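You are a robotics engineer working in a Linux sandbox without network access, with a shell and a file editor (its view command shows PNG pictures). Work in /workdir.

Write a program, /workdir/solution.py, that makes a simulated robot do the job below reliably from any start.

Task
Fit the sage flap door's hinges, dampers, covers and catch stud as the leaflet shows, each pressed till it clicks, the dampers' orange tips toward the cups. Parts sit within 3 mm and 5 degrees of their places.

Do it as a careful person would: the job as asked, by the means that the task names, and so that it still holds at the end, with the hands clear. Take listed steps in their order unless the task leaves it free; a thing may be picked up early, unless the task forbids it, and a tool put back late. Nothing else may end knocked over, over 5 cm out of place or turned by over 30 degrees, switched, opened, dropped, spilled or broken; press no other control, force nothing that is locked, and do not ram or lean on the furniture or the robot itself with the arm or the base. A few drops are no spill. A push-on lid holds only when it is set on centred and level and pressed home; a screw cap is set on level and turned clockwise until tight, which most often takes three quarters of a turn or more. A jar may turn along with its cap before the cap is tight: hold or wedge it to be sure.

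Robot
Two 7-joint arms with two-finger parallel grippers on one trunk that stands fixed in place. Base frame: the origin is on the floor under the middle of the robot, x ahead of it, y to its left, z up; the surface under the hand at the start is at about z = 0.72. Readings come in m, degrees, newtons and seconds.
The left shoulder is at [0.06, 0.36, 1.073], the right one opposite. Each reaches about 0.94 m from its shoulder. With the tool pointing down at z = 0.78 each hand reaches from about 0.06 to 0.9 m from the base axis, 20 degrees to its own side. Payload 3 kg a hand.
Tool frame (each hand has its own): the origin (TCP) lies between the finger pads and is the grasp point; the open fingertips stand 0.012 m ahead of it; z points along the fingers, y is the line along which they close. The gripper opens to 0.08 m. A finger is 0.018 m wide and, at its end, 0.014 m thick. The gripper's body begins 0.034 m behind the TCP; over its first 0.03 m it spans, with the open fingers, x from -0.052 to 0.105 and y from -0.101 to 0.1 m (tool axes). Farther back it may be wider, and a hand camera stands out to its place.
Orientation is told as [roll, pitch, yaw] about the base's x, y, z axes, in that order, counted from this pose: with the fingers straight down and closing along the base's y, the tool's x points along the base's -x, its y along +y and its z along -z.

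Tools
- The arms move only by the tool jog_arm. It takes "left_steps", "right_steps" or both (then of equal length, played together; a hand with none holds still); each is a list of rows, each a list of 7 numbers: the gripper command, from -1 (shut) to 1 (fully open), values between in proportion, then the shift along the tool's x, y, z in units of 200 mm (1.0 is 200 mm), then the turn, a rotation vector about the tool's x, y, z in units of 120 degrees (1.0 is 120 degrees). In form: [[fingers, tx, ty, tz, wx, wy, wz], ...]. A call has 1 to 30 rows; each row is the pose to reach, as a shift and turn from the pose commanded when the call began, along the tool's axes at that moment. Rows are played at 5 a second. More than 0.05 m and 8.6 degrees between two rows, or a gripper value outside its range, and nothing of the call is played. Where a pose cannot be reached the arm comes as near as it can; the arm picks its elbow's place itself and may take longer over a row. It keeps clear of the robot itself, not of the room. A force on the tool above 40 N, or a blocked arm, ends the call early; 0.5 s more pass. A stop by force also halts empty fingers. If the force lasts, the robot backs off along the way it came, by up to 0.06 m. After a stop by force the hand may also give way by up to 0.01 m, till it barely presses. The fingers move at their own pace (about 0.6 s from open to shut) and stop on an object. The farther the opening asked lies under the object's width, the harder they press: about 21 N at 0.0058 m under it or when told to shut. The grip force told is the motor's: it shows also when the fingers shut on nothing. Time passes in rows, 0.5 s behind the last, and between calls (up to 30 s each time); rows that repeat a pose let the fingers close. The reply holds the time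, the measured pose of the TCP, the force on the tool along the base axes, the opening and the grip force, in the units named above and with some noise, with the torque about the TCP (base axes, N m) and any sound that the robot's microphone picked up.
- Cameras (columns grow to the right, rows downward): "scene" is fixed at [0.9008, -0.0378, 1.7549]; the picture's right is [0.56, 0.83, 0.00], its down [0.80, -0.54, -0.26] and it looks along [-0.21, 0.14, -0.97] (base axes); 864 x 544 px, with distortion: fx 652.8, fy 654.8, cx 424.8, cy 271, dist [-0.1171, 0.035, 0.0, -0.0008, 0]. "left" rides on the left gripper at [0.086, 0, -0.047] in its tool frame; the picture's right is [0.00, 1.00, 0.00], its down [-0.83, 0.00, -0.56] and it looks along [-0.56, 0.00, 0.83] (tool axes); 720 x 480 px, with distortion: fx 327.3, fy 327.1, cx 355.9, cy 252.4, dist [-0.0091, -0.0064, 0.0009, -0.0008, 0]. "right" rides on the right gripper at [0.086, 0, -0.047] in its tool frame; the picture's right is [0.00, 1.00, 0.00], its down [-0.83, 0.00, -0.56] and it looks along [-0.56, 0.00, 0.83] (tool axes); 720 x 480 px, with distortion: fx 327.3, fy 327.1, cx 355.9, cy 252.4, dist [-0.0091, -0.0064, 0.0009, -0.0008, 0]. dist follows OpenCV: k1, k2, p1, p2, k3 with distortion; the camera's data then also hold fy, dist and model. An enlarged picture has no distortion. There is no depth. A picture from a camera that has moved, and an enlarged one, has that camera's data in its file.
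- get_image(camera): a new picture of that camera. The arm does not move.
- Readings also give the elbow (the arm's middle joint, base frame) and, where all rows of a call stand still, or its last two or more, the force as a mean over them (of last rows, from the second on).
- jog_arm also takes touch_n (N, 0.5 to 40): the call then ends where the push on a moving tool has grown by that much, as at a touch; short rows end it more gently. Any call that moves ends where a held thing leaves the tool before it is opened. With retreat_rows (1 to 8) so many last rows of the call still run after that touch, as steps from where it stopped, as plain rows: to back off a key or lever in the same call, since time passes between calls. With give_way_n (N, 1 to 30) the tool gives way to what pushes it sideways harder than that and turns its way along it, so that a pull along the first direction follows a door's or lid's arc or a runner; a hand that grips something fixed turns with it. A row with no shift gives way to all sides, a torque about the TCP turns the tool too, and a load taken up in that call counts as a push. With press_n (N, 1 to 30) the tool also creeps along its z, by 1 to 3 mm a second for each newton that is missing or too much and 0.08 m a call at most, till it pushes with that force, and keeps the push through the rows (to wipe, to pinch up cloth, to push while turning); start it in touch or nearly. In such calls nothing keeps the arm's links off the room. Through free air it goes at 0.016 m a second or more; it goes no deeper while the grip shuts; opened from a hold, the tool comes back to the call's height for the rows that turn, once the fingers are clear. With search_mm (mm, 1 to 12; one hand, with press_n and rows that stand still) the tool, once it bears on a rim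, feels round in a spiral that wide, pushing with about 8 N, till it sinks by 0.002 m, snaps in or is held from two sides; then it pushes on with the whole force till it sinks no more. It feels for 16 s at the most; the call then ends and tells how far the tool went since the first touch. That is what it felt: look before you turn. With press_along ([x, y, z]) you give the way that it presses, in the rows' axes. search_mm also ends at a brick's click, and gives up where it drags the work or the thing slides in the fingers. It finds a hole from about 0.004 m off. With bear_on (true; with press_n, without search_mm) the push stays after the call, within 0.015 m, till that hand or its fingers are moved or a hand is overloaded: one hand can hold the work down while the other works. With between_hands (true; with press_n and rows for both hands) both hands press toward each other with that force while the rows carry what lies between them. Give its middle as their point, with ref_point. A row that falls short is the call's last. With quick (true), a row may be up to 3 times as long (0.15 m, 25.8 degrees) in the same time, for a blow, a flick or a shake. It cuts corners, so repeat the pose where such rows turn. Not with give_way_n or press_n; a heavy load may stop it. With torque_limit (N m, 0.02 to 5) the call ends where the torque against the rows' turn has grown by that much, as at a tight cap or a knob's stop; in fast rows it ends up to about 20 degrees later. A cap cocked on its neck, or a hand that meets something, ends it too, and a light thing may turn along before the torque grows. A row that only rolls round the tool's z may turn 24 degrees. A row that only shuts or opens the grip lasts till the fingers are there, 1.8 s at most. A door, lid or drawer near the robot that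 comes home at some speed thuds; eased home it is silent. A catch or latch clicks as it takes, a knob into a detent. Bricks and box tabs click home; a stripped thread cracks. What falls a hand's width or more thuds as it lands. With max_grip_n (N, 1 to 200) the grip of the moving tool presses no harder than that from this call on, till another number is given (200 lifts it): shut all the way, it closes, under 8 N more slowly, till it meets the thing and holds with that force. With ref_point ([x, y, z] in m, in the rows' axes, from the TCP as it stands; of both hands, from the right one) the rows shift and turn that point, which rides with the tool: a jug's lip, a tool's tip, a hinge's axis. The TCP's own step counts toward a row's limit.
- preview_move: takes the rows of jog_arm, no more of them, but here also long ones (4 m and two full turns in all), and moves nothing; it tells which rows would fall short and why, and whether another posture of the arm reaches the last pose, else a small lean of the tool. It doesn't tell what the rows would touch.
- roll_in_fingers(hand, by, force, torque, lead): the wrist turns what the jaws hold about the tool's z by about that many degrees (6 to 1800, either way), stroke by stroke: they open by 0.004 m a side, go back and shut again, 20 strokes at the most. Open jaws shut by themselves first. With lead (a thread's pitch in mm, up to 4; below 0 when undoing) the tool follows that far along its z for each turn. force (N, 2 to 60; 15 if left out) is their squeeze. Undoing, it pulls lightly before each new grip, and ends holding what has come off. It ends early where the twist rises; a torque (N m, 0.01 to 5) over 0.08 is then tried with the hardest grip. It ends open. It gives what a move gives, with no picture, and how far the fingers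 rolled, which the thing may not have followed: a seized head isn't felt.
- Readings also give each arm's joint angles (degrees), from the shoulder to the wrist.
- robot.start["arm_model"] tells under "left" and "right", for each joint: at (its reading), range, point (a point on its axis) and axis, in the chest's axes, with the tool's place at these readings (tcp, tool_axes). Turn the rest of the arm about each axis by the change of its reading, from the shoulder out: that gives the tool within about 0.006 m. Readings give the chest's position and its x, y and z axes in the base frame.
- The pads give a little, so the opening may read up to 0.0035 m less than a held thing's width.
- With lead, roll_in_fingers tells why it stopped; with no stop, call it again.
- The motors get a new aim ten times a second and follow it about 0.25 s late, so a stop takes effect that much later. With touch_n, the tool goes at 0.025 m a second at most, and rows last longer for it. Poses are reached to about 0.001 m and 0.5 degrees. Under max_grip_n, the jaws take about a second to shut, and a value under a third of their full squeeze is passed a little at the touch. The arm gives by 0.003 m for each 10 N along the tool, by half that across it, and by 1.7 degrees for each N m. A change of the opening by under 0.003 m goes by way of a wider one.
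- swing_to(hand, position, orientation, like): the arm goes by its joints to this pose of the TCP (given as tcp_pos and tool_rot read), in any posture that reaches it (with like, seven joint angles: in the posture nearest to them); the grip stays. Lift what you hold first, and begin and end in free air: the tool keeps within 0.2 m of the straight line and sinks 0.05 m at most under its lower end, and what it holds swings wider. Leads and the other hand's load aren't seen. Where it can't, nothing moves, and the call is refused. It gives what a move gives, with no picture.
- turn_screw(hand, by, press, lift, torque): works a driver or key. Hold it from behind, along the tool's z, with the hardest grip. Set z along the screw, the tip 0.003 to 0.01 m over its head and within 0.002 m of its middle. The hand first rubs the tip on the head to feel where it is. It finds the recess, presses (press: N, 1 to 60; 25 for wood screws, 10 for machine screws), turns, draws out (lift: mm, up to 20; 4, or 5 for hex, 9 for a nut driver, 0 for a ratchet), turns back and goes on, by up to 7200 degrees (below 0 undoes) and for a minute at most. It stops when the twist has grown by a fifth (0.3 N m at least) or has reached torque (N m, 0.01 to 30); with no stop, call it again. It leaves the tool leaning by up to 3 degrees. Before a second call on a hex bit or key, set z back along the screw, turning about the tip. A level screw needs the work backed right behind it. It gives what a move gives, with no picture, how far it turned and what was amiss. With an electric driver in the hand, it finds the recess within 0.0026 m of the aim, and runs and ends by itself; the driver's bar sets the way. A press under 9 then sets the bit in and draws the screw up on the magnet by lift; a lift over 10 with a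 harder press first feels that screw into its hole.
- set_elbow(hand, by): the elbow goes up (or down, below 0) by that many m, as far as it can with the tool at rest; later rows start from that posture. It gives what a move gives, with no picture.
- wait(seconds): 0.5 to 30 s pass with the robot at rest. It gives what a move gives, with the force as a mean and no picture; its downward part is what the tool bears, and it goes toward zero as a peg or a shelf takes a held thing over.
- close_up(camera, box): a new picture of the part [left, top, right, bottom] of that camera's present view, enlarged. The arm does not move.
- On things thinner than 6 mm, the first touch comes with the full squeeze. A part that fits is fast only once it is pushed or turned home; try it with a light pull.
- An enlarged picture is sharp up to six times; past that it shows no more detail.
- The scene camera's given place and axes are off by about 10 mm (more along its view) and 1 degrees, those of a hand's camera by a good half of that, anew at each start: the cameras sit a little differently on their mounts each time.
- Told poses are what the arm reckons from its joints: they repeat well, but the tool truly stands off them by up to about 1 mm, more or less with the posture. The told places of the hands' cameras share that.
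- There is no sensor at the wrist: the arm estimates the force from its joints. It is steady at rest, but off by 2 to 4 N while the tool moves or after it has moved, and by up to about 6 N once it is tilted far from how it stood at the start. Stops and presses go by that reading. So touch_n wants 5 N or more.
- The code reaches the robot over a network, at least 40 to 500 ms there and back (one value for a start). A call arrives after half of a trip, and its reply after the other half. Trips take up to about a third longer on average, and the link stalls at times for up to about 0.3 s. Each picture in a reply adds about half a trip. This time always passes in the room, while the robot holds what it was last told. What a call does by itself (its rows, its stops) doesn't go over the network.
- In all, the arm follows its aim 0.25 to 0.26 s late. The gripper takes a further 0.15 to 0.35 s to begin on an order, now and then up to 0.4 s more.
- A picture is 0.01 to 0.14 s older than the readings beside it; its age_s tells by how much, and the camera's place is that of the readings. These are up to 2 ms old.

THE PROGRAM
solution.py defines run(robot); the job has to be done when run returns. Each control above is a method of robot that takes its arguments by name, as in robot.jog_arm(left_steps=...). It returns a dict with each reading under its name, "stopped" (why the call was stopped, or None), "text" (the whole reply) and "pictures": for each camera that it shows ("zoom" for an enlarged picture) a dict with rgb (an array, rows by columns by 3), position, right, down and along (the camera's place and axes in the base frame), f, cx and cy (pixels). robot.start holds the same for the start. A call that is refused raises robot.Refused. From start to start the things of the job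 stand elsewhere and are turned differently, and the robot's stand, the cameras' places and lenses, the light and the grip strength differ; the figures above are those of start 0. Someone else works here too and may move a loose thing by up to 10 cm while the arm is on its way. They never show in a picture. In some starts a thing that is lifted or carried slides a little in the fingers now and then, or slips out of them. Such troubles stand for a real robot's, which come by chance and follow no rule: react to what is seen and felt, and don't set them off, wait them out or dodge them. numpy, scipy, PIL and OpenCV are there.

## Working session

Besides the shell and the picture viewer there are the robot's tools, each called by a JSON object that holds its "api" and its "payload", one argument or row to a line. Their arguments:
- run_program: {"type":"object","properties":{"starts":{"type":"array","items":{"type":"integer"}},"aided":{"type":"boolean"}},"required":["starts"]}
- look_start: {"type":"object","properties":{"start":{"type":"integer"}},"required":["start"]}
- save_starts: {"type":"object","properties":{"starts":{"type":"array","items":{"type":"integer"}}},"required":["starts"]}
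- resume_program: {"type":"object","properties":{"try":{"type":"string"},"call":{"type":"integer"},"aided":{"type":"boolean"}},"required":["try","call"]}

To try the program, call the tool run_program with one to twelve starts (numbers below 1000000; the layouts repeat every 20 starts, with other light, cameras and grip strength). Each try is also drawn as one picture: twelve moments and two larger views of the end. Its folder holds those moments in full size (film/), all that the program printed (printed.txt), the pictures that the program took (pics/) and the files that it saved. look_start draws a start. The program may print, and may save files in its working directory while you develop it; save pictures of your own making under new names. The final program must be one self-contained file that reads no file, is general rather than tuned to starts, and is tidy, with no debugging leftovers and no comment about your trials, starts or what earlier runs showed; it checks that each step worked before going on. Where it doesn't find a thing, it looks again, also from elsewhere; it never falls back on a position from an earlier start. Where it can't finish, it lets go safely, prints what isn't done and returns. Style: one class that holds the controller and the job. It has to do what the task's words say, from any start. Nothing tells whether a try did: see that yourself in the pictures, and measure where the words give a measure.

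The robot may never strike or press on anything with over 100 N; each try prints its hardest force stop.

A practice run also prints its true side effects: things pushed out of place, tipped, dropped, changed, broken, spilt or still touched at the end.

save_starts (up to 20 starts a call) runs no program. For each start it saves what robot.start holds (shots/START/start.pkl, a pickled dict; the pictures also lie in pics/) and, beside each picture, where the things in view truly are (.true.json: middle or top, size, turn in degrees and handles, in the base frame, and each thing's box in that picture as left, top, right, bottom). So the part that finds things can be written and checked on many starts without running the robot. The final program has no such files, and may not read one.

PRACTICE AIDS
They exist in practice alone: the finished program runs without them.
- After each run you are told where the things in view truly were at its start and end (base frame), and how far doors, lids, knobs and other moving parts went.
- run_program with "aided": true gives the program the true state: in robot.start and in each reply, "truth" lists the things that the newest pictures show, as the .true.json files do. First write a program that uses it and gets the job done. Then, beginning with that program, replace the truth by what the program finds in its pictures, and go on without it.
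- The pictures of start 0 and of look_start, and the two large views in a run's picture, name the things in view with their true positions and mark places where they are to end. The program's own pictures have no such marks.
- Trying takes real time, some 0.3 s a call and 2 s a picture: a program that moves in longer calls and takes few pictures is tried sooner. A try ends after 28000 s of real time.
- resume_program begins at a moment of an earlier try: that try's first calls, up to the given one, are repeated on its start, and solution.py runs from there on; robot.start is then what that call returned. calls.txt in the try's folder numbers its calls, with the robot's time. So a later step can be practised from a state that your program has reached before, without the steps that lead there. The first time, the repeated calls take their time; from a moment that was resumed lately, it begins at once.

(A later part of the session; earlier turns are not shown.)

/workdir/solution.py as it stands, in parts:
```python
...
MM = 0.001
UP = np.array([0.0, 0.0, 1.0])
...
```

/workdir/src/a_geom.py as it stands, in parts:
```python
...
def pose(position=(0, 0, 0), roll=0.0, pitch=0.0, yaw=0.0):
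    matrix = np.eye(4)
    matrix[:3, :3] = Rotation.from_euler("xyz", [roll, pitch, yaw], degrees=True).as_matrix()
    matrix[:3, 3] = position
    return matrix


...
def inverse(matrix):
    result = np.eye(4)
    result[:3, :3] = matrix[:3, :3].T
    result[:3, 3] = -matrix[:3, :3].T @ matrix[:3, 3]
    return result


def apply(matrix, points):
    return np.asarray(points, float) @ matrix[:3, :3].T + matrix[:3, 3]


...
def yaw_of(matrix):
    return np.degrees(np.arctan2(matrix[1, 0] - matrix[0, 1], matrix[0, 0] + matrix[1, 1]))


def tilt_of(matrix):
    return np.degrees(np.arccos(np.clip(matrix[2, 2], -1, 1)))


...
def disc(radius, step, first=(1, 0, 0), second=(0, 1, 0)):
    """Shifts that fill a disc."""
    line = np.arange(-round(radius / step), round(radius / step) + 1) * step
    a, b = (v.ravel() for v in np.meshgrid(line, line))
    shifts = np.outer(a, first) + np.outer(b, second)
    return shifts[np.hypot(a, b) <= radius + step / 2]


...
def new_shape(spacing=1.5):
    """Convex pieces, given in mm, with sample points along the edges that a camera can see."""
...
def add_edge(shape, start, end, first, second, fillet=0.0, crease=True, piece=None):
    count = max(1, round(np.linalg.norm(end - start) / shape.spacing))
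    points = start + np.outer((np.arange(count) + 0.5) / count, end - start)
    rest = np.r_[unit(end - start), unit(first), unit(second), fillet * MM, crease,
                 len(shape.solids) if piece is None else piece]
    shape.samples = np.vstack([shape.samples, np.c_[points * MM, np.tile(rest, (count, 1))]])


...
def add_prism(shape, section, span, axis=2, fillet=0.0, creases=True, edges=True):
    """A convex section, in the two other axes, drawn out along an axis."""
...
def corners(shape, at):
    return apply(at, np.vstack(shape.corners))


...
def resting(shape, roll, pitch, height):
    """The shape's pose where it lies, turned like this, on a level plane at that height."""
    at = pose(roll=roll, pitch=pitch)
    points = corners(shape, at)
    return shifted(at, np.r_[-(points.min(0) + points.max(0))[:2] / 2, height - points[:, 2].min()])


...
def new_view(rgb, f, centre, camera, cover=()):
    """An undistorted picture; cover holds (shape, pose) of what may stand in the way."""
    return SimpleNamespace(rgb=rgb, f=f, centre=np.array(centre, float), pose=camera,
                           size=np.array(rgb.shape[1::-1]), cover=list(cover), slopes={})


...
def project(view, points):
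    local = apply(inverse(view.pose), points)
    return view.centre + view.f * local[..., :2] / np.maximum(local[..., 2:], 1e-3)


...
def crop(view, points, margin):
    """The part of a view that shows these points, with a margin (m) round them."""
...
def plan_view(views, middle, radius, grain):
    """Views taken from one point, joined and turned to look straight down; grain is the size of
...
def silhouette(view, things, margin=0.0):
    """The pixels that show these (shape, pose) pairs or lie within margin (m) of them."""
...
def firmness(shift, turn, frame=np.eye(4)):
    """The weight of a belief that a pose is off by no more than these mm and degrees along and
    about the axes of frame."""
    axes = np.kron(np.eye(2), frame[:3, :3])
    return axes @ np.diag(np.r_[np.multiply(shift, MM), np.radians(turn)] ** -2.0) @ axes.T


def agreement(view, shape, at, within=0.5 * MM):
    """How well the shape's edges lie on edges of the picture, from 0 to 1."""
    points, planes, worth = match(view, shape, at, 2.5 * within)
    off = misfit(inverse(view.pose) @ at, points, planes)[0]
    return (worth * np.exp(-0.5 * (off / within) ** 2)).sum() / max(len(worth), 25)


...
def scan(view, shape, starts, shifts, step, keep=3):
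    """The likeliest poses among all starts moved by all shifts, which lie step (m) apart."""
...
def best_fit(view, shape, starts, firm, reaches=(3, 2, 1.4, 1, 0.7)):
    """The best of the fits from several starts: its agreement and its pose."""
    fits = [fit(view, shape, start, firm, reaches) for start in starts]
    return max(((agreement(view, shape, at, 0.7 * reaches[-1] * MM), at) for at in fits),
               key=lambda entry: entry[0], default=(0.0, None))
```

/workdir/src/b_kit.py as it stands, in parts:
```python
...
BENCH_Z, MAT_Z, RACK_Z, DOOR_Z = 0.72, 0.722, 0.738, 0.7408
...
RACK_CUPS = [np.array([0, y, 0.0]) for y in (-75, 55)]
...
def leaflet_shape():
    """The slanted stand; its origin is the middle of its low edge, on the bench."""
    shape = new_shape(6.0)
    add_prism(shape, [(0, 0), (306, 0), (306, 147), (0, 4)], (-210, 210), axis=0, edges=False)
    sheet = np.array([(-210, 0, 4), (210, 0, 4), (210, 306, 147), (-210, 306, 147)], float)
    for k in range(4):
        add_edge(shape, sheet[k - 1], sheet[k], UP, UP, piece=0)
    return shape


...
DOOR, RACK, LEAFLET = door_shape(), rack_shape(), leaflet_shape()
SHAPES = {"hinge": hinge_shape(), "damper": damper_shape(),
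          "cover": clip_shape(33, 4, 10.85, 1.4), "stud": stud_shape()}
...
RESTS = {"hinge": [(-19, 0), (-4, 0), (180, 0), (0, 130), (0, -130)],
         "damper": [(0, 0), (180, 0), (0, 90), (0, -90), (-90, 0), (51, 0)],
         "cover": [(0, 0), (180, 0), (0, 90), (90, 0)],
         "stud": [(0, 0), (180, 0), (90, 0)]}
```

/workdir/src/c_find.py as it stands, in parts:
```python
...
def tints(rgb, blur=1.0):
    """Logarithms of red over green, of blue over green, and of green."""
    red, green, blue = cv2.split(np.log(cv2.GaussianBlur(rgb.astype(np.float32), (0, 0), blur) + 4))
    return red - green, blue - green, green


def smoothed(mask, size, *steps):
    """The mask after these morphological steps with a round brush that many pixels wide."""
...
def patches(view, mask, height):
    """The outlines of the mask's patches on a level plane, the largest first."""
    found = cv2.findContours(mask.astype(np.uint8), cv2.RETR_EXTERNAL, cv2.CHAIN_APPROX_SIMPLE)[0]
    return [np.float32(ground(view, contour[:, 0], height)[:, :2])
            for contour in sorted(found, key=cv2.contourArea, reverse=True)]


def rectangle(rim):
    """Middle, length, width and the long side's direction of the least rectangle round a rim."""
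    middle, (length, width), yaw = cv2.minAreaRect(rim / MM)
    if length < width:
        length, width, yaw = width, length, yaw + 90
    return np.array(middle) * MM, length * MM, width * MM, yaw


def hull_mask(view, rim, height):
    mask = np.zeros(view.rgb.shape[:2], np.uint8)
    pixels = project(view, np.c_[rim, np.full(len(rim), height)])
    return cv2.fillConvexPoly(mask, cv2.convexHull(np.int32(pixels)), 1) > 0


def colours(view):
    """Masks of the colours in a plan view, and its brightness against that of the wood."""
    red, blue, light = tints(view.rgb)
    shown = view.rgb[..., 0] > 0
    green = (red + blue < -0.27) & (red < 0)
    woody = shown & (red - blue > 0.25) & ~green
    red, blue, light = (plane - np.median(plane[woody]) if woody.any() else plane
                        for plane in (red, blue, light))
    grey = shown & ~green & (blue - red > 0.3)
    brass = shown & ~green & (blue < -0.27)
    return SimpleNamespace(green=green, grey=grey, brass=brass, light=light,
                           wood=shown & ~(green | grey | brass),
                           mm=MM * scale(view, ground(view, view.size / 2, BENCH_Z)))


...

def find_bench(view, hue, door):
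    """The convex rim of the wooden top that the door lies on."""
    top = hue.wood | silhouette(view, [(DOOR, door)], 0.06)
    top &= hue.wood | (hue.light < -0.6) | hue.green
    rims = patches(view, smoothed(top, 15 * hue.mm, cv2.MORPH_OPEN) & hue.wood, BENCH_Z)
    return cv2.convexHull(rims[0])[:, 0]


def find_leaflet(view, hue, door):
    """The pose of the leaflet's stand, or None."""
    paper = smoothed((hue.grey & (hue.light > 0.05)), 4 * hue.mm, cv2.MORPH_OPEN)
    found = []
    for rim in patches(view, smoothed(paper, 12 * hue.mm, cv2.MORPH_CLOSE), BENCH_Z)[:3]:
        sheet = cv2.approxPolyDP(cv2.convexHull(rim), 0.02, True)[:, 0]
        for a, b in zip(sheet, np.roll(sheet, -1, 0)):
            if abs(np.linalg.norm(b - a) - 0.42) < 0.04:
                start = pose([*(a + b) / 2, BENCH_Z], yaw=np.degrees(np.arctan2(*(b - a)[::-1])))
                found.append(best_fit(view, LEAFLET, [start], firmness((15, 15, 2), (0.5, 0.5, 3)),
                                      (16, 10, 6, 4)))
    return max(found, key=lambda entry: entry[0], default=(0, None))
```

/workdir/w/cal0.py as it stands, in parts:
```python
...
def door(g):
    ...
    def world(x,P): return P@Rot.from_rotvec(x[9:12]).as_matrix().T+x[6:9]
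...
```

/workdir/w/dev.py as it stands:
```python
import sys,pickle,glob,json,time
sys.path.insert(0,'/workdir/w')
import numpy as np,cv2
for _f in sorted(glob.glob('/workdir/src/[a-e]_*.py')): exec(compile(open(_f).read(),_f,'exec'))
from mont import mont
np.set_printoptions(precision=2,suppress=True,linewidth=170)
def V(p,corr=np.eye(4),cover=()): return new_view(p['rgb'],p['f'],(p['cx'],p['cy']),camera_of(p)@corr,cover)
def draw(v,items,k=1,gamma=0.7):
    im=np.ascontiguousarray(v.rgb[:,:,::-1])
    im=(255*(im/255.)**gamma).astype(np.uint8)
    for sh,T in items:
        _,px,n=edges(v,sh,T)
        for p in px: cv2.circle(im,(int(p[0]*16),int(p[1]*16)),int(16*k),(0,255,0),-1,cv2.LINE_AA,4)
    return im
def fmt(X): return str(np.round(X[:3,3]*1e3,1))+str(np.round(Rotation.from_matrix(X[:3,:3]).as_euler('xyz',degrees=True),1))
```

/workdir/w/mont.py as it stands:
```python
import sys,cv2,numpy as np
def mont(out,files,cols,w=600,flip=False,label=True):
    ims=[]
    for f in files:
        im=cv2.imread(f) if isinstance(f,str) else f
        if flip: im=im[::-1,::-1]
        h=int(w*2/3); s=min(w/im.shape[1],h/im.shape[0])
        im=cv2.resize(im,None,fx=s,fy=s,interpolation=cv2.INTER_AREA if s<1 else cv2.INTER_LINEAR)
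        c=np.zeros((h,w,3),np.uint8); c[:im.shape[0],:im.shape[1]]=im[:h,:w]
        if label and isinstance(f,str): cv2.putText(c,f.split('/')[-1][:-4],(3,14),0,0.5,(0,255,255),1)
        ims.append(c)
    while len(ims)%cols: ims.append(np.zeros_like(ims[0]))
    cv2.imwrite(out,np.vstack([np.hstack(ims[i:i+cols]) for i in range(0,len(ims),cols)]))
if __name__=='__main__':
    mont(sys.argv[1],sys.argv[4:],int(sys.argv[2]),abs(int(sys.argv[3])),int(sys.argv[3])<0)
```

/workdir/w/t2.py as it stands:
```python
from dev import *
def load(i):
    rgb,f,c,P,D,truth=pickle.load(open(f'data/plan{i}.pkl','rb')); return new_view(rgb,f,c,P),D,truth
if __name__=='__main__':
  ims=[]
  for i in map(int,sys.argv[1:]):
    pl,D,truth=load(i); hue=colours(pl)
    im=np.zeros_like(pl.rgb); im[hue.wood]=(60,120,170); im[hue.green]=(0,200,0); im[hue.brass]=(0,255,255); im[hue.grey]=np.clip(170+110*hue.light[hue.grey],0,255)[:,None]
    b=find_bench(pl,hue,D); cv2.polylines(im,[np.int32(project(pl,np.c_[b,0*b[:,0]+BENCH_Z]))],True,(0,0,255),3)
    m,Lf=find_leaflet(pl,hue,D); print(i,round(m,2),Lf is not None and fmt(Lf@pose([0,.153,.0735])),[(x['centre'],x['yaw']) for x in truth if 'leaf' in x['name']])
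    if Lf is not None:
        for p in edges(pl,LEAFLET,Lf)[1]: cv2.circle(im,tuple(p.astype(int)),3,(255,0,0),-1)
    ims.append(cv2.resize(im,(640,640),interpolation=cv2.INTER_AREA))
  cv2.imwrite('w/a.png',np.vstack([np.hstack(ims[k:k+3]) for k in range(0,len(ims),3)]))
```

View /workdir/w/a.png

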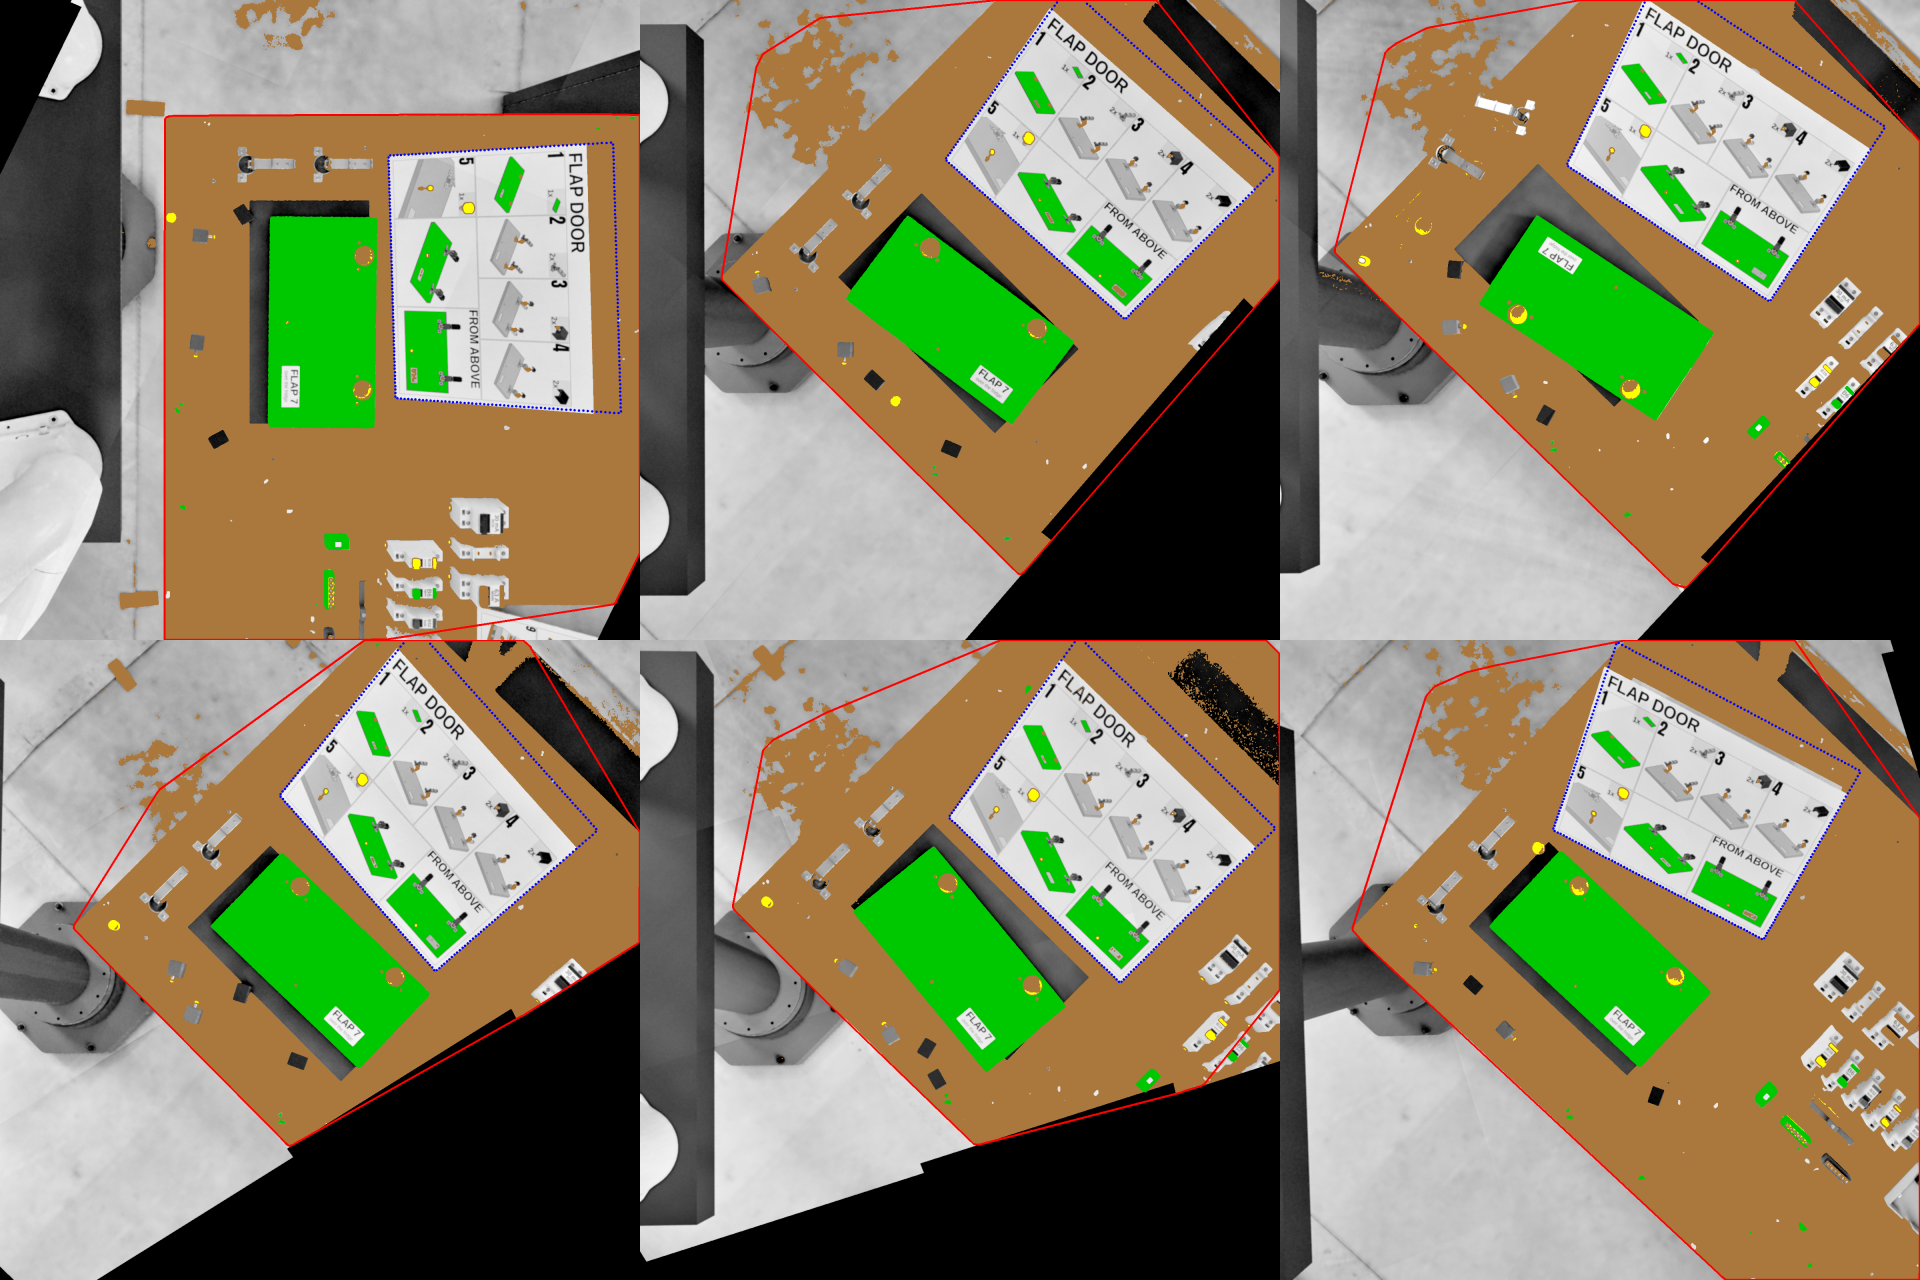

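```bash
cd /workdir; cat > w/t3.py <<'E'
from t2 import *
# fit the sheet size
def sheet(dy,dz,z0):
    s=new_shape(6.0); add_prism(s,[(0,0),(dy,0),(dy,dz),(0,z0)],(-210,210),axis=0,edges=False)
    q=np.array([(-210,0,z0),(210,0,z0),(210,dy,dz),(-210,dy,dz)],float)
    for k in range(4): add_edge(s,q[k-1],q[k],UP,UP,piece=0)
    return s
V_=[]
for i in (1,6,11,14,16):
    pl,D,truth=load(i); hue=colours(pl); V_.append((pl,find_leaflet(pl,hue,D)[1]))
for dy in (252,258,264,270):
    o=[]
    for dz in (135,141,147,153):
        s=sheet(dy,dz,2); o.append(np.mean([best_fit(pl,s,[L],firmness((15,15,.5),(.1,.1,3)),(8,6,4,3))[0] for pl,L in V_]))
    print(dy,np.array(o))
for i in (3,6,15,18):
    pl,D,truth=load(i); red,blue,light=tints(pl.rgb); w=(red-blue>0.25)&(red+blue>-0.27); d=(blue-np.median(blue[w]))-(red-np.median(red[w]))
    print(i,np.histogram(d[d<0.6],np.arange(-0.3,0.61,0.06))[0]//1000)
E
python3 w/t3.py
```

```text
252 [0.59 0.59 0.57 0.56]
258 [0.59 0.62 0.61 0.6 ]
264 [0.57 0.66 0.79 0.71]
270 [0.72 0.67 0.61 0.6 ]
3 [  0   1   9  59 223 253  82  27  16  78 730 593 322 148   4]
6 [  3   7  29 129 267 200  99  37  24  54 130 301 885  89 286]
15 [  2   7  25 104 214 168  87  33  30  69 178 280 841 509   0]
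18 [  2   6  19 108 342 339 115  37  22  80 174 884 302 111   0]
```

```bash
cd /workdir; python3 - <<'E'
s=open('src/b_kit.py').read()
s=s.replace("[(0, 0), (306, 0), (306, 147), (0, 4)]","[(0, 0), (306, 0), (265, 147), (0, 3)]").replace("(-210, 0, 4), (210, 0, 4), (210, 306, 147), (-210, 306, 147)","(-210, 0, 3), (210, 0, 3), (210, 265, 147), (-210, 265, 147)")
open('src/b_kit.py','w').write(s)
s=open('src/c_find.py').read()
s=s.replace("wood=shown & ~(green | grey | brass),","wood=shown & ~green & ~brass & (blue - red < 0.15),").replace("(blue - red > 0.3)","(blue - red > 0.28)")
s=s[:s.index('def find_bench')]+'''def find_bench(view, hue, door):
    """The convex rim of the wooden top that the door lies on."""
    top = smoothed(hue.wood | silhouette(view, [(DOOR, door)], 0.03), 4 * hue.mm, cv2.MORPH_CLOSE)
    top = smoothed(top, 20 * hue.mm, cv2.MORPH_OPEN)
    _, labels = cv2.connectedComponents(top.astype(np.uint8))
    column, row = project(view, door[:3, 3]).astype(int)
    rim = patches(view, labels == labels[row, column], BENCH_Z)[0]
    return cv2.approxPolyDP(cv2.convexHull(rim), 0.004, True)[:, 0]


def sides(rim):
    """Middle, length and direction of each side of a polygon."""
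    return [((a + b) / 2, np.linalg.norm(b - a), np.degrees(np.arctan2(*(b - a)[::-1])))
            for a, b in zip(rim, np.roll(rim, -1, 0))]


def find_leaflet(view, hue):
    """The pose of the leaflet's stand, or None."""
    paper = smoothed(hue.grey & (hue.light > 0.05), 4 * hue.mm, cv2.MORPH_OPEN)
    starts = [pose([*middle, BENCH_Z], yaw=yaw)
              for rim in patches(view, smoothed(paper, 12 * hue.mm, cv2.MORPH_CLOSE), BENCH_Z)[:5]
              for middle, length, yaw in sides(cv2.approxPolyDP(cv2.convexHull(rim), 0.02, True)[:, 0])
              if abs(length - 0.42) < 0.05]
    mark, at = best_fit(view, LEAFLET, starts, firmness((15, 15, 2), (0.5, 0.5, 3)), (16, 10, 6, 4))
    return at if mark > 0.4 else None


def find_rack(view, hue, door, bench):
    """The pose of the hinges' rack, which stands square to the bench near the door, or None."""
    square = min(sides(bench), key=lambda side: np.linalg.norm(side[0] - door[:2, 3]) / side[1])[2]
    middle, starts = np.r_[door[:2, 3], RACK_Z], []
    for yaw in square + np.arange(0, 360, 90):
        at, shifts = pose(middle, yaw=yaw), disc(0.42, 0.004)
        pixels = project(view, corners(RACK, at)[4:8] + shifts[:, None]).astype(int)
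        pixels = np.clip(pixels, 0, view.size - 1)
        shifts = shifts[hue.wood[pixels[..., 1], pixels[..., 0]].sum(1) >= 3][:30000]
        starts += scan(view, RACK, [at], shifts, 0.004) if len(shifts) else []
    mark, at = best_fit(view, RACK, starts, firmness((5, 5, 1), (0.2, 0.2, 1.5)), (6, 4, 2.5))
    return mark, at
'''
open('src/c_find.py','w').write(s)
E
cat > w/t2.py <<'E'
from dev import *
def load(i):
    rgb,f,c,P,D,truth=pickle.load(open(f'data/plan{i}.pkl','rb')); return new_view(rgb,f,c,P),D,truth
if __name__=='__main__':
  ims=[]
  for i in range(20):
    t0=time.time(); pl,D,truth=load(i); pl=plan_view([pl],np.r_[D[:2,3],BENCH_Z],0.56,0.0014); hue=colours(pl)
    b=find_bench(pl,hue,D); Lf=find_leaflet(pl,hue); m,R=find_rack(pl,hue,D,b)
    H=[pose(x['centre'],yaw=x['yaw']) for x in truth if 'hinge' in x['name'] and x['centre'][2]==0.746 and x['tilt']==0]
    print(i,len(b),Lf is not None and round(agreement(pl,LEAFLET,Lf,.0028),2),'rack %.2f'%m,fmt(R),[np.round((inverse(R)@h)[:2,3]*1e3) for h in H],'%.1fs'%(time.time()-t0))
    im=draw(pl,[(RACK,R)]+[(LEAFLET,Lf)]*(Lf is not None),1.5); cv2.polylines(im,[np.int32(project(pl,np.c_[b,0*b[:,0]+BENCH_Z]))],True,(0,0,255),2)
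    ims.append(cv2.resize(im,(390,390),interpolation=cv2.INTER_AREA))
  cv2.imwrite('w/a.png',np.vstack([np.hstack(ims[k:k+5]) for k in range(0,len(ims),5)]))
E
python3 w/t2.py
```

```text
0 8 0.81 rack 0.42 [494.9 147.6 738.2][ -0.   0. -45.] [array([ -0., -44.]), array([-0., 87.])] 0.7s
1 9 0.79 rack 0.40 [455.1 155.2 737.9][ -0.    0.  -90.4] [array([  0., -44.]), array([-0., 86.])] 0.8s
2 11 0.76 rack 0.55 [460.  112.6 738. ][ -0.    0.  -44.9] [array([-1., 86.])] 0.7s
3 7 0.8 rack 0.41 [424.5 147.6 738.2][ -0.    0.  -44.8] [array([ -1., -44.]), array([-0., 86.])] 0.7s
4 9 0.79 rack 0.47 [389.1 183.1 738.1][ -0.    0.  -44.9] [array([ 0., 86.])] 0.8s
5 9 0.8 rack 0.67 [461.7 185.  738.2][ -0.    0.  -45.3] [] 0.8s
6 9 0.8 rack 0.54 [424.  148.1 738. ][ -0.   0. -45.] [] 0.8s
7 8 0.79 rack 0.40 [496.4 219.1 738.2][ -0.    0.  -45.3] [array([ -1., -45.]), array([-1., 85.])] 0.6s
8 10 0.75 rack 0.20 [590.6 319.9 738. ][  -0.   -0. -148.] [array([200., -53.]), array([ 73., -82.])] 0.6s
9 7 0.78 rack 0.49 [506.8 104.5 738.1][ -0.   -0.  -90.5] [array([ -0., -46.])] 0.8s
10 9 0.77 rack 0.52 [494.7  74.4 738.1][ -0.   -0.  -44.6] [array([ -2., -42.])] 0.6s
11 9 0.79 rack 0.39 [531.5 113.7 738.2][ -0.    0.  -45.5] [array([ -0., -45.]), array([-1., 85.])] 0.5s
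12 8 0.8 rack 0.39 [390.7 255.9 738.2][ -0.    0.  -45.4] [array([  0., -46.]), array([-0., 84.])] 0.6s
13 8 0.8 rack 0.47 [424.7 289.2 738.2][ -0.    0.  -44.9] [array([ -1., -44.])] 0.7s
14 10 0.76 rack 0.41 [388.8 183.8 738.1][ -0.   0. -45.] [array([ -0., -44.]), array([ 1., 86.])] 0.7s
15 11 0.78 rack 0.40 [424.9 148.5 738.2][ -0.    0.  -45.5] [array([  0., -45.]), array([-1., 85.])] 0.6s
16 10 0.78 rack 0.57 [460.5 113.3 738.2][ -0.   -0.  -45.2] [array([-1., 85.])] 0.8s
17 7 0.8 rack 0.50 [455.4 153.7 738.2][ -0.   -0.  -90.2] [array([ -1., -44.])] 0.8s
18 9 0.76 rack 0.38 [495.8 219.7 738.1][ -0.    0.  -45.1] [array([  0., -45.]), array([-0., 85.])] 0.7s
19 10 0.8 rack 0.41 [390.4 184.  738.2][ -0.    0.  -44.9] [array([ -1., -45.]), array([-0., 85.])] 0.7s
```

View /workdir/w/a.png

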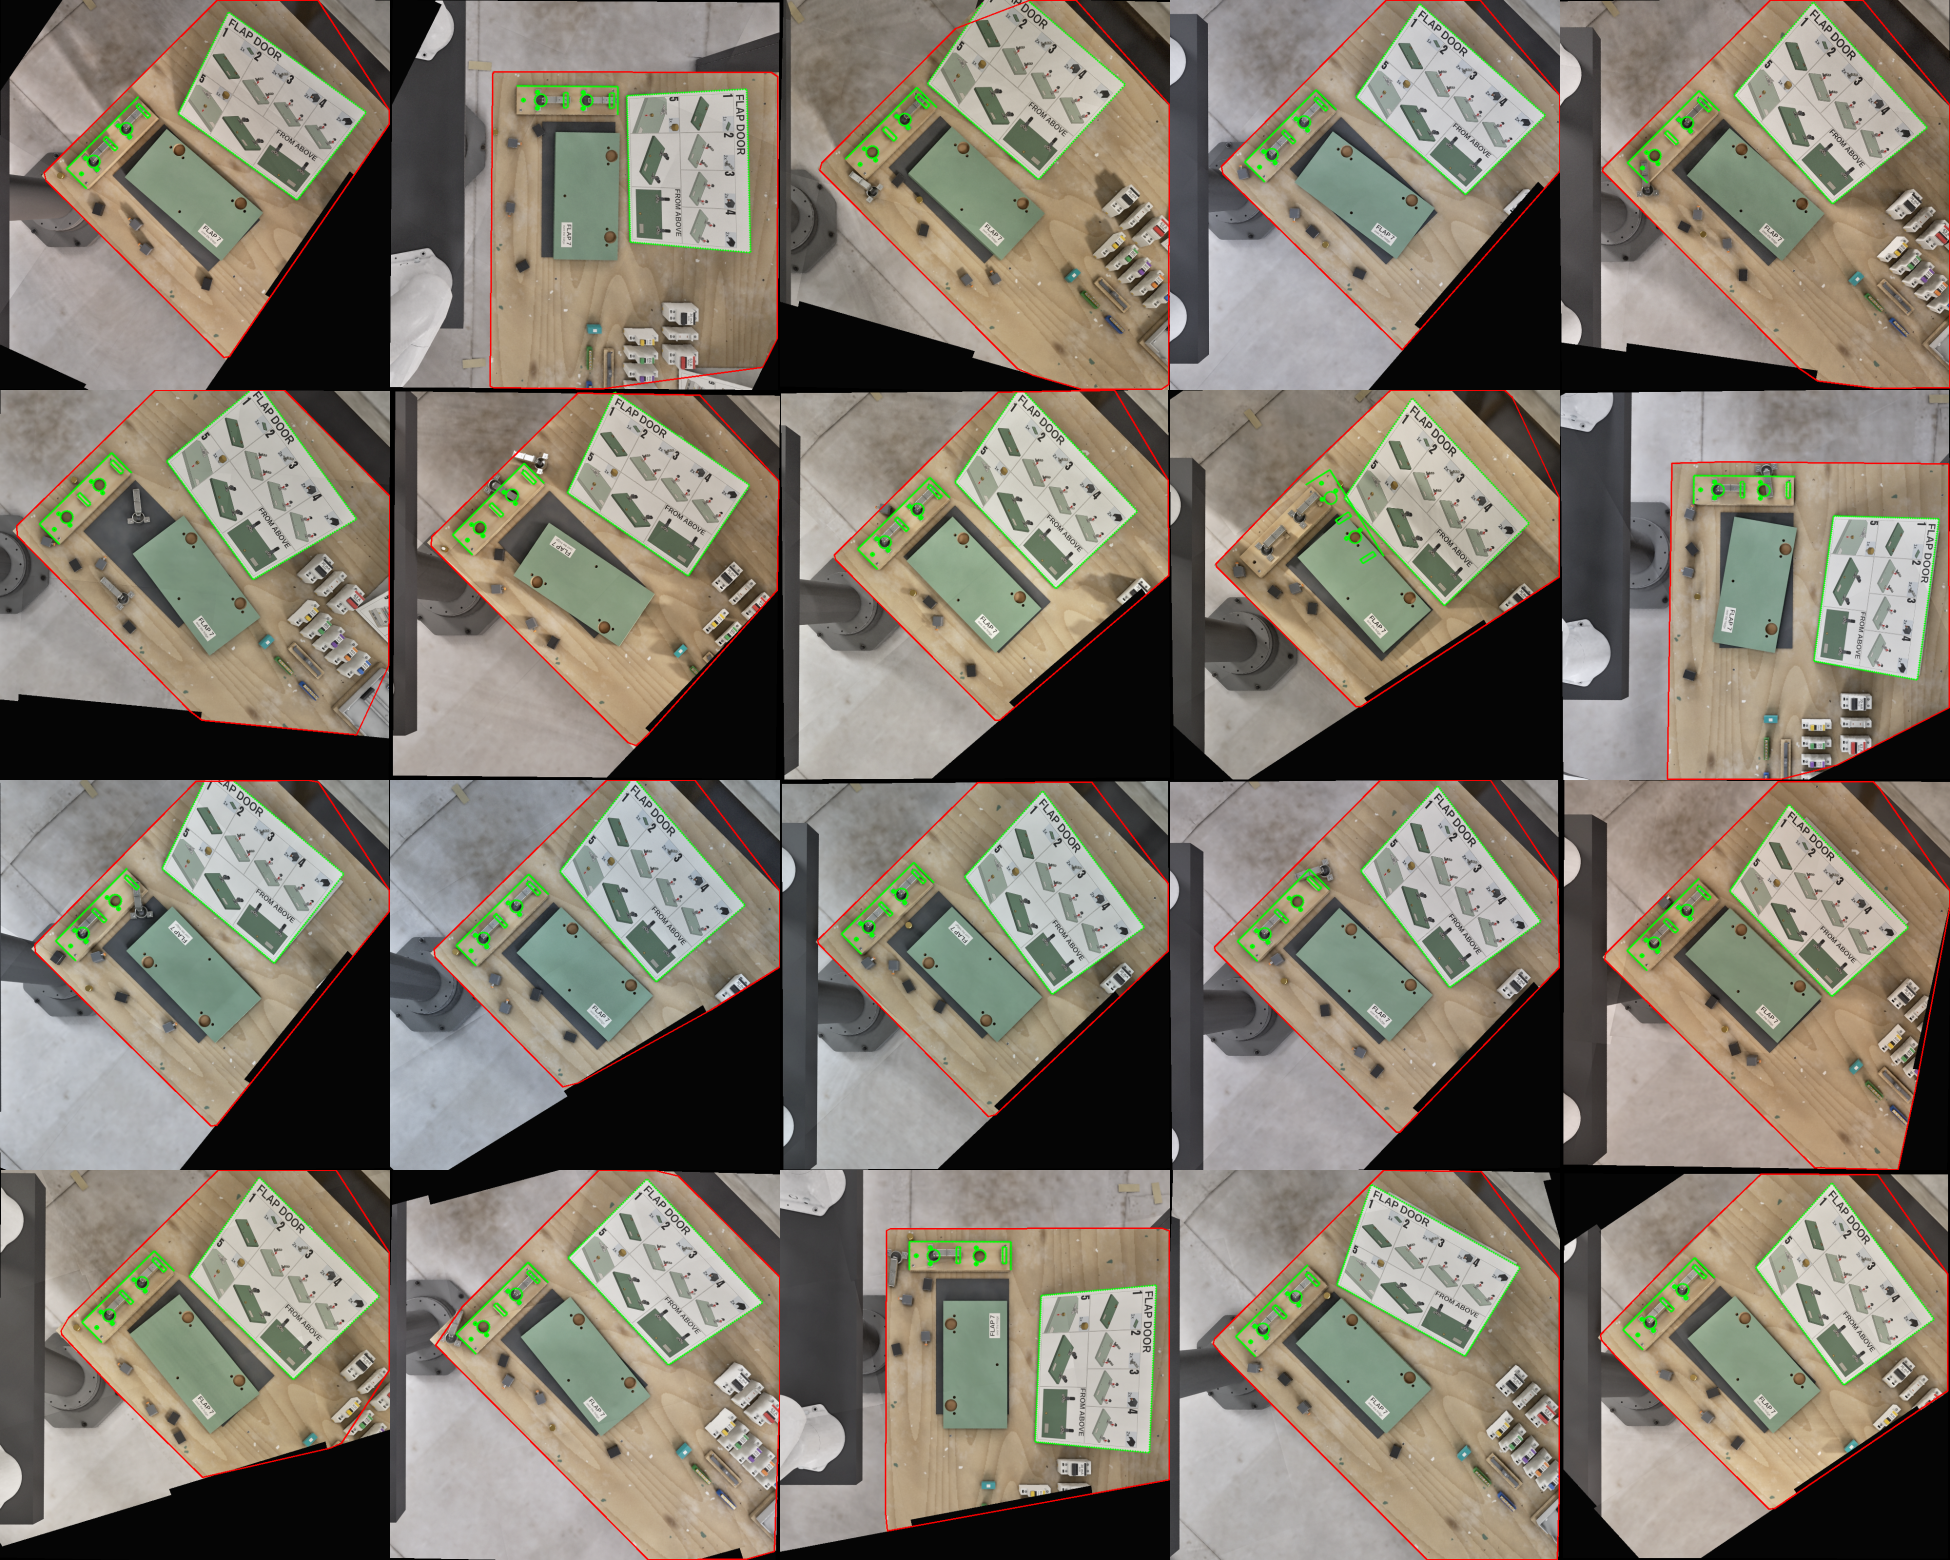

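```bash
cd /workdir; python3 - <<'E'
s=open('src/c_find.py').read()
s=s[:s.index('def find_rack')]+'''def find_rack(view, hue, door, bench):
    """The pose of the hinges' rack, which stands square to the bench near the door, or None."""
    yaws = {round(yaw + turn) % 360 for _, length, yaw in sides(bench) if length > 0.3
            for turn in range(0, 360, 90)}
    starts = []
    for yaw in sorted(yaws):
        at, shifts = pose([*door[:2, 3], RACK_Z], yaw=yaw), disc(0.42, 0.004)
        pixels = project(view, corners(RACK, at)[4:8] + shifts[:, None]).astype(int)
        pixels = np.clip(pixels, 0, view.size - 1)
        shifts = shifts[hue.wood[pixels[..., 1], pixels[..., 0]].sum(1) >= 3][:30000]
        starts += scan(view, RACK, [at], shifts, 0.004) if len(shifts) else []
    mark, at = best_fit(view, RACK, starts, firmness((5, 5, 1), (0.2, 0.2, 1.5)), (6, 4, 2.5))
    return at if mark > 0.28 else None


def foreign_patches(view, hue, world):
    """Rims of what lies on the bench and is neither wood, mat nor something known."""
    known = silhouette(view, view.cover + world.fitted_things + [(LEAFLET, world.leaflet)], 3 * MM)
    door = silhouette(view, [(DOOR, world.door)], 2 * MM)
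    open_bench = hull_mask(view, world.bench, BENCH_Z) & ~known & (view.rgb[..., 0] > 0)
    dim = hue.grey & open_bench & ~door & (hue.light < -0.5)
    dim &= silhouette(view, [(DOOR, world.door)], 0.08)
    mat = np.zeros_like(dim)
    if dim.sum() > 2500 * hue.mm ** 2:
        mat = hue.grey & ~door & (np.abs(hue.light - np.median(hue.light[dim])) < 0.2)
    foreign = open_bench & ~mat & (hue.grey | hue.brass | (hue.green & ~door))
    foreign = smoothed(foreign, 2 * hue.mm, cv2.MORPH_OPEN)
    foreign = smoothed(foreign, 4 * hue.mm, cv2.MORPH_CLOSE)
    return patches(view, smoothed(foreign, 7 * hue.mm, cv2.MORPH_OPEN), BENCH_Z + 0.015)


def looks_like(view, hue, kind, at):
    """How well the colours under the part's outline suit its kind, from 0 to 1."""
    pixels = np.clip(project(view, corners(SHAPES[kind], at)), 0, view.size - 1).astype(int)
    (left, top), (right, bottom) = pixels.min(0), pixels.max(0) + 1
    window = np.s_[top:bottom, left:right]
    part = new_view(view.rgb[window], view.f, view.centre - (left, top), view.pose)
    mask = silhouette(part, [(SHAPES[kind], at)])
    if not mask.any():
        return 0.0
    grey, brass, light = (plane[window][mask] for plane in (hue.grey, hue.brass, hue.light))
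    if kind == "stud":
        return min(1.0, brass.mean() / 0.45)
    low, high = {"hinge": (-9, 9), "damper": (-1.3, 0.1), "cover": (-9, -0.8)}[kind]
    return min(1.0, (grey & (light > low) & (light < high)).mean() / 0.6)


def guesses(view, rim, kind, height):
    """Likely poses of a part of this kind on the patch with that rim."""
    middle, length, width, _ = rectangle(rim)
    least = {"hinge": 0.025, "damper": 0.014, "cover": 0.012, "stud": 0.009}[kind]
    if length < least or length > 0.2:
        return []
    step = 2.5 * MM if kind == "hinge" else 1.5 * MM
    radius = (0.05 - min(length, 0.08) / 2 if kind == "hinge" else 0) + max(0.01, length / 2 - 0.008)
    return [start for rest in RESTS[kind]
            for start in scan(view, SHAPES[kind],
                              [pose([*middle, 0], yaw=yaw) @ resting(SHAPES[kind], *rest, height)
                               for yaw in range(0, 1 if kind == "stud" and rest[0] % 180 == 0 else 360,
                                                8 if kind == "hinge" else 12)],
                              disc(radius, step), step, keep=2)]


def find_parts(view, hue, world):
    """Marks, kinds and poses of all that may be loose parts, and the rims of all foreign things."""
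    rims, found = foreign_patches(view, hue, world), []
    for rim in rims:
        middle = rectangle(rim)[0]
        if min(np.linalg.norm(middle - shoulder[:2]) for shoulder in SHOULDERS.values()) > 0.92:
            continue
        part = crop(view, np.c_[rim, np.full(len(rim), BENCH_Z + 0.015)], 0.09)
        height = MAT_Z - MM
        for shape, at in ((DOOR, world.door), (RACK, world.rack)):
            if cv2.pointPolygonTest(np.float32(corners(shape, at)[4:8, :2]), tuple(middle), False) > 0:
                height = at[2, 3]
        for kind in SHAPES:
            starts = guesses(part, rim, kind, height)
            if kind == "hinge":
                starts += [at for at in (world.rack @ pose(cup * MM) for cup in RACK_CUPS)
                           if np.linalg.norm(at[:2, 3] - middle) < 0.06]
            for start in starts:
                if looks_like(view, hue, kind, start) > 0.5:
                    mark, at = best_fit(part, SHAPES[kind], [start], firmness((3, 3, 1.5), (3, 3, 6)),
                                        (3, 2, 1.4, 1))
                    found.append((mark * looks_like(view, hue, kind, at), kind, at))
    return sorted(found, key=lambda entry: -entry[0]), rims
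'''
open('src/c_find.py','w').write(s)
E
cat > src/d_arm.py <<'E'
SHOULDERS = {"left": np.array([0.06, 0.36, 1.073]), "right": np.array([0.06, -0.36, 1.073])}
E
cat > w/t4.py <<'E'
from t2 import *
from multiprocessing import Pool
cv2.setNumThreads(1)
def mid(kind,at): c=corners(SHAPES[kind],np.eye(4)); return apply(at,(c.min(0)+c.max(0))/2)
def one(i):
    t0=time.time(); pl,D,truth=load(i); p2=plan_view([pl],np.r_[D[:2,3],BENCH_Z],0.56,0.0014); hue=colours(p2)
    w=SimpleNamespace(door=D,bench=find_bench(p2,hue,D),leaflet=find_leaflet(p2,hue),fitted_things=[]); w.rack=find_rack(p2,hue,D,w.bench)
    hue=colours(pl); found,rims=find_parts(pl,hue,w)
    pickle.dump((w,found,rims),open(f'data/found{i}.pkl','wb'))
    o=[]; rest=list(found)
    for x in truth[1:8]:
        kind=[k for k in SHAPES if k in x['name']][0]
        here=[f for f in found if np.linalg.norm(mid(f[1],f[2])[:2]-x['centre'][:2])<(0.045 if kind=='hinge' else 0.02)]
        rest=[f for f in rest if not any(f is h for h in here)]
        def right(f): return f[1]==kind and np.linalg.norm(mid(f[1],f[2])[:2]-x['centre'][:2])<0.005 and abs(tilt_of(f[2])-x['tilt'])<12 and (kind=='stud' or abs((yaw_of(f[2])-x['yaw']+(90 if kind=='cover' else 180))%(180 if kind=='cover' else 360)-(90 if kind=='cover' else 180))<6)
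        g=max([f[0] for f in here if right(f)],default=0); b=max([f for f in here if not right(f)],default=(0,'-',np.eye(4)),key=lambda f:f[0])
        o.append('%s%2d/%2d%s%s'%(kind[0],g*100,b[0]*100,b[1][0],'!' if g<b[0] or g<.35 else ' '))
    return '%2d '%i+' '.join(o)+' else %s %d rims %.0fs'%([(round(float(f[0]),2),f[1]) for f in rest[:1]],len(rims),time.time()-t0)
if __name__=='__main__':
    for r in Pool(2).imap(one,[int(a) for a in sys.argv[1:]] or range(20)): print(r)
E
OMP_NUM_THREADS=1 OPENBLAS_NUM_THREADS=1 python3 w/t4.py
```

```text
Still running in the background as job /tmp/bash_jobs.1000/043925142101 (pid 2401).
```

```bash
cat /tmp/bash_jobs.1000/043925142101/stdout /tmp/bash_jobs.1000/043925142101/stderr; ls /workdir/data | grep found; free -m; ps aux | grep t4 | head
```

```text
found0.pkl
found1.pkl
found10.pkl
found11.pkl
found12.pkl
found2.pkl
found3.pkl
found4.pkl
found5.pkl
found6.pkl
found7.pkl
found8.pkl
found9.pkl
               total        used        free      shared  buff/cache   available
Mem:            3984         806        3047          13         351        3178
Swap:              0           0           0
root       356  0.0  0.0      0     0 ?        I<   16:43   0:00 [kworker/R-ext4-rsv-conversion]
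root       367  0.0  0.0      0     0 ?        I<   16:43   0:00 [kworker/R-ext4-rsv-conversion]
root      2385  0.0  0.0      0     0 ?        I    18:08   0:00 [kworker/u8:2-ext4-rsv-conversion]
agent     2434  0.0  0.0   4320  2664 ?        S    18:18   0:00 grep t4
```

```bash
kill -- -$(cat /tmp/bash_jobs.1000/043925142101/pid); cd /workdir; python3 - <<'E'
s=open('w/t4.py').read()
s=s.replace("    o=[]; rest=list(found)","    return report(i,found,rims,truth,t0)\ndef report(i,found,rims,truth,t0):\n    o=[]; rest=list(found)").replace("print(r)","print(r,flush=True)")
open('w/t4.py','w').write(s)
E
cat > w/t5.py <<'E'
from t4 import *
for i in range(13):
    w,found,rims=pickle.load(open(f'data/found{i}.pkl','rb')); pl,D,truth=load(i)
    print(report(i,found,rims,truth,time.time()))
    if i in(0,2,6): print([tuple(int(x*1e3) for x in rectangle(r)[1:3]) for r in rims])
E
python3 w/t5.py
```

```text
 0 h45/45h! d51/37d  c60/45c  h49/35h  d53/40d  c66/44c  s62/44s  else [(0.37, 'cover')] 26 rims 0s
[(311, 66), (93, 62), (88, 62), (71, 31), (110, 22), (47, 36), (32, 27), (30, 23), (30, 22), (30, 22), (28, 21), (32, 20), (34, 13), (38, 11), (21, 16), (21, 8), (16, 7), (10, 7), (7, 7), (8, 5), (6, 6), (6, 5), (6, 5), (6, 5), (6, 5), (5, 5)]
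 1 h53/47h  d54/41d  c60/46c  h56/48h  d57/44d  c 0/ 0-! s51/38s  else [(0.51, 'stud')] 34 rims 0s
 2 h50/40h  d54/40d  c57/43c  h49/45h  d58/40d  c42/29c  s60/46s  else [(0.46, 'cover')] 40 rims 0s
[(109, 50), (130, 68), (276, 21), (108, 50), (106, 39), (105, 37), (104, 35), (105, 33), (93, 42), (179, 17), (71, 31), (110, 27), (96, 61), (72, 18), (66, 19), (46, 24), (60, 25), (41, 34), (30, 21), (29, 23), (27, 23), (34, 22), (31, 17), (35, 8), (30, 14), (28, 8), (20, 8), (17, 9), (14, 7), (11, 7), (10, 7), (10, 7), (8, 6), (8, 5), (7, 5), (6, 6), (6, 5), (6, 5), (6, 5), (5, 5)]
 3 h51/36d  d57/45d  c 0/ 0-! h51/41h  d60/44d  c 0/ 0-! s60/46s  else [(0.44, 'cover')] 27 rims 0s
 4 h50/43h  d55/39d  c68/46c  h49/38h  d55/42d  c62/42c  s61/45s  else [(0.39, 'cover')] 42 rims 0s
 5 h52/48h  d64/47d  c63/43c  h64/59h  d62/46d  c60/40c  s45/36s  else [(0.4, 'cover')] 32 rims 0s
 6 h29/51h! d55/44d  c64/56c  h52/30h  d55/41d  c54/51c  s65/60s  else [(0.43, 'cover')] 31 rims 0s
[(137, 37), (91, 39), (250, 12), (71, 31), (90, 61), (86, 23), (86, 25), (89, 21), (129, 11), (70, 19), (35, 28), (40, 20), (30, 28), (30, 24), (60, 16), (30, 22), (30, 21), (26, 24), (26, 15), (23, 15), (29, 15), (28, 14), (20, 16), (17, 16), (17, 16), (29, 8), (11, 8), (10, 8), (8, 8), (8, 6), (8, 6)]
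 7 h44/44h  d52/39d  c57/35c  h45/46h! d56/40d  c60/40c  s55/39s  else [(0.41, 'cover')] 21 rims 0s
 8 h51/48h  d61/48d  c61/44c  h50/46h  d61/48d  c66/51c  s60/42s  else [(0.44, 'cover')] 24 rims 0s
 9 h44/35d  d55/36d  c48/44c  h 0/50h! d57/44d  c62/41c  s54/42s  else [(0.55, 'cover')] 31 rims 0s
10 h43/45d! d58/44d  c69/40c  h49/43c  d56/41d  c62/47c  s62/45s  else [(0.26, 'cover')] 17 rims 0s
11 h46/45h  d60/48d  c 0/36c! h48/47h  d61/42d  c67/47c  s61/45s  else [(0.43, 'cover')] 21 rims 0s
12 h48/35h  d60/45d  c54/35c  h48/46h  d59/46d  c61/38c  s62/49s  else [(0.26, 'hinge')] 22 rims 0s
```

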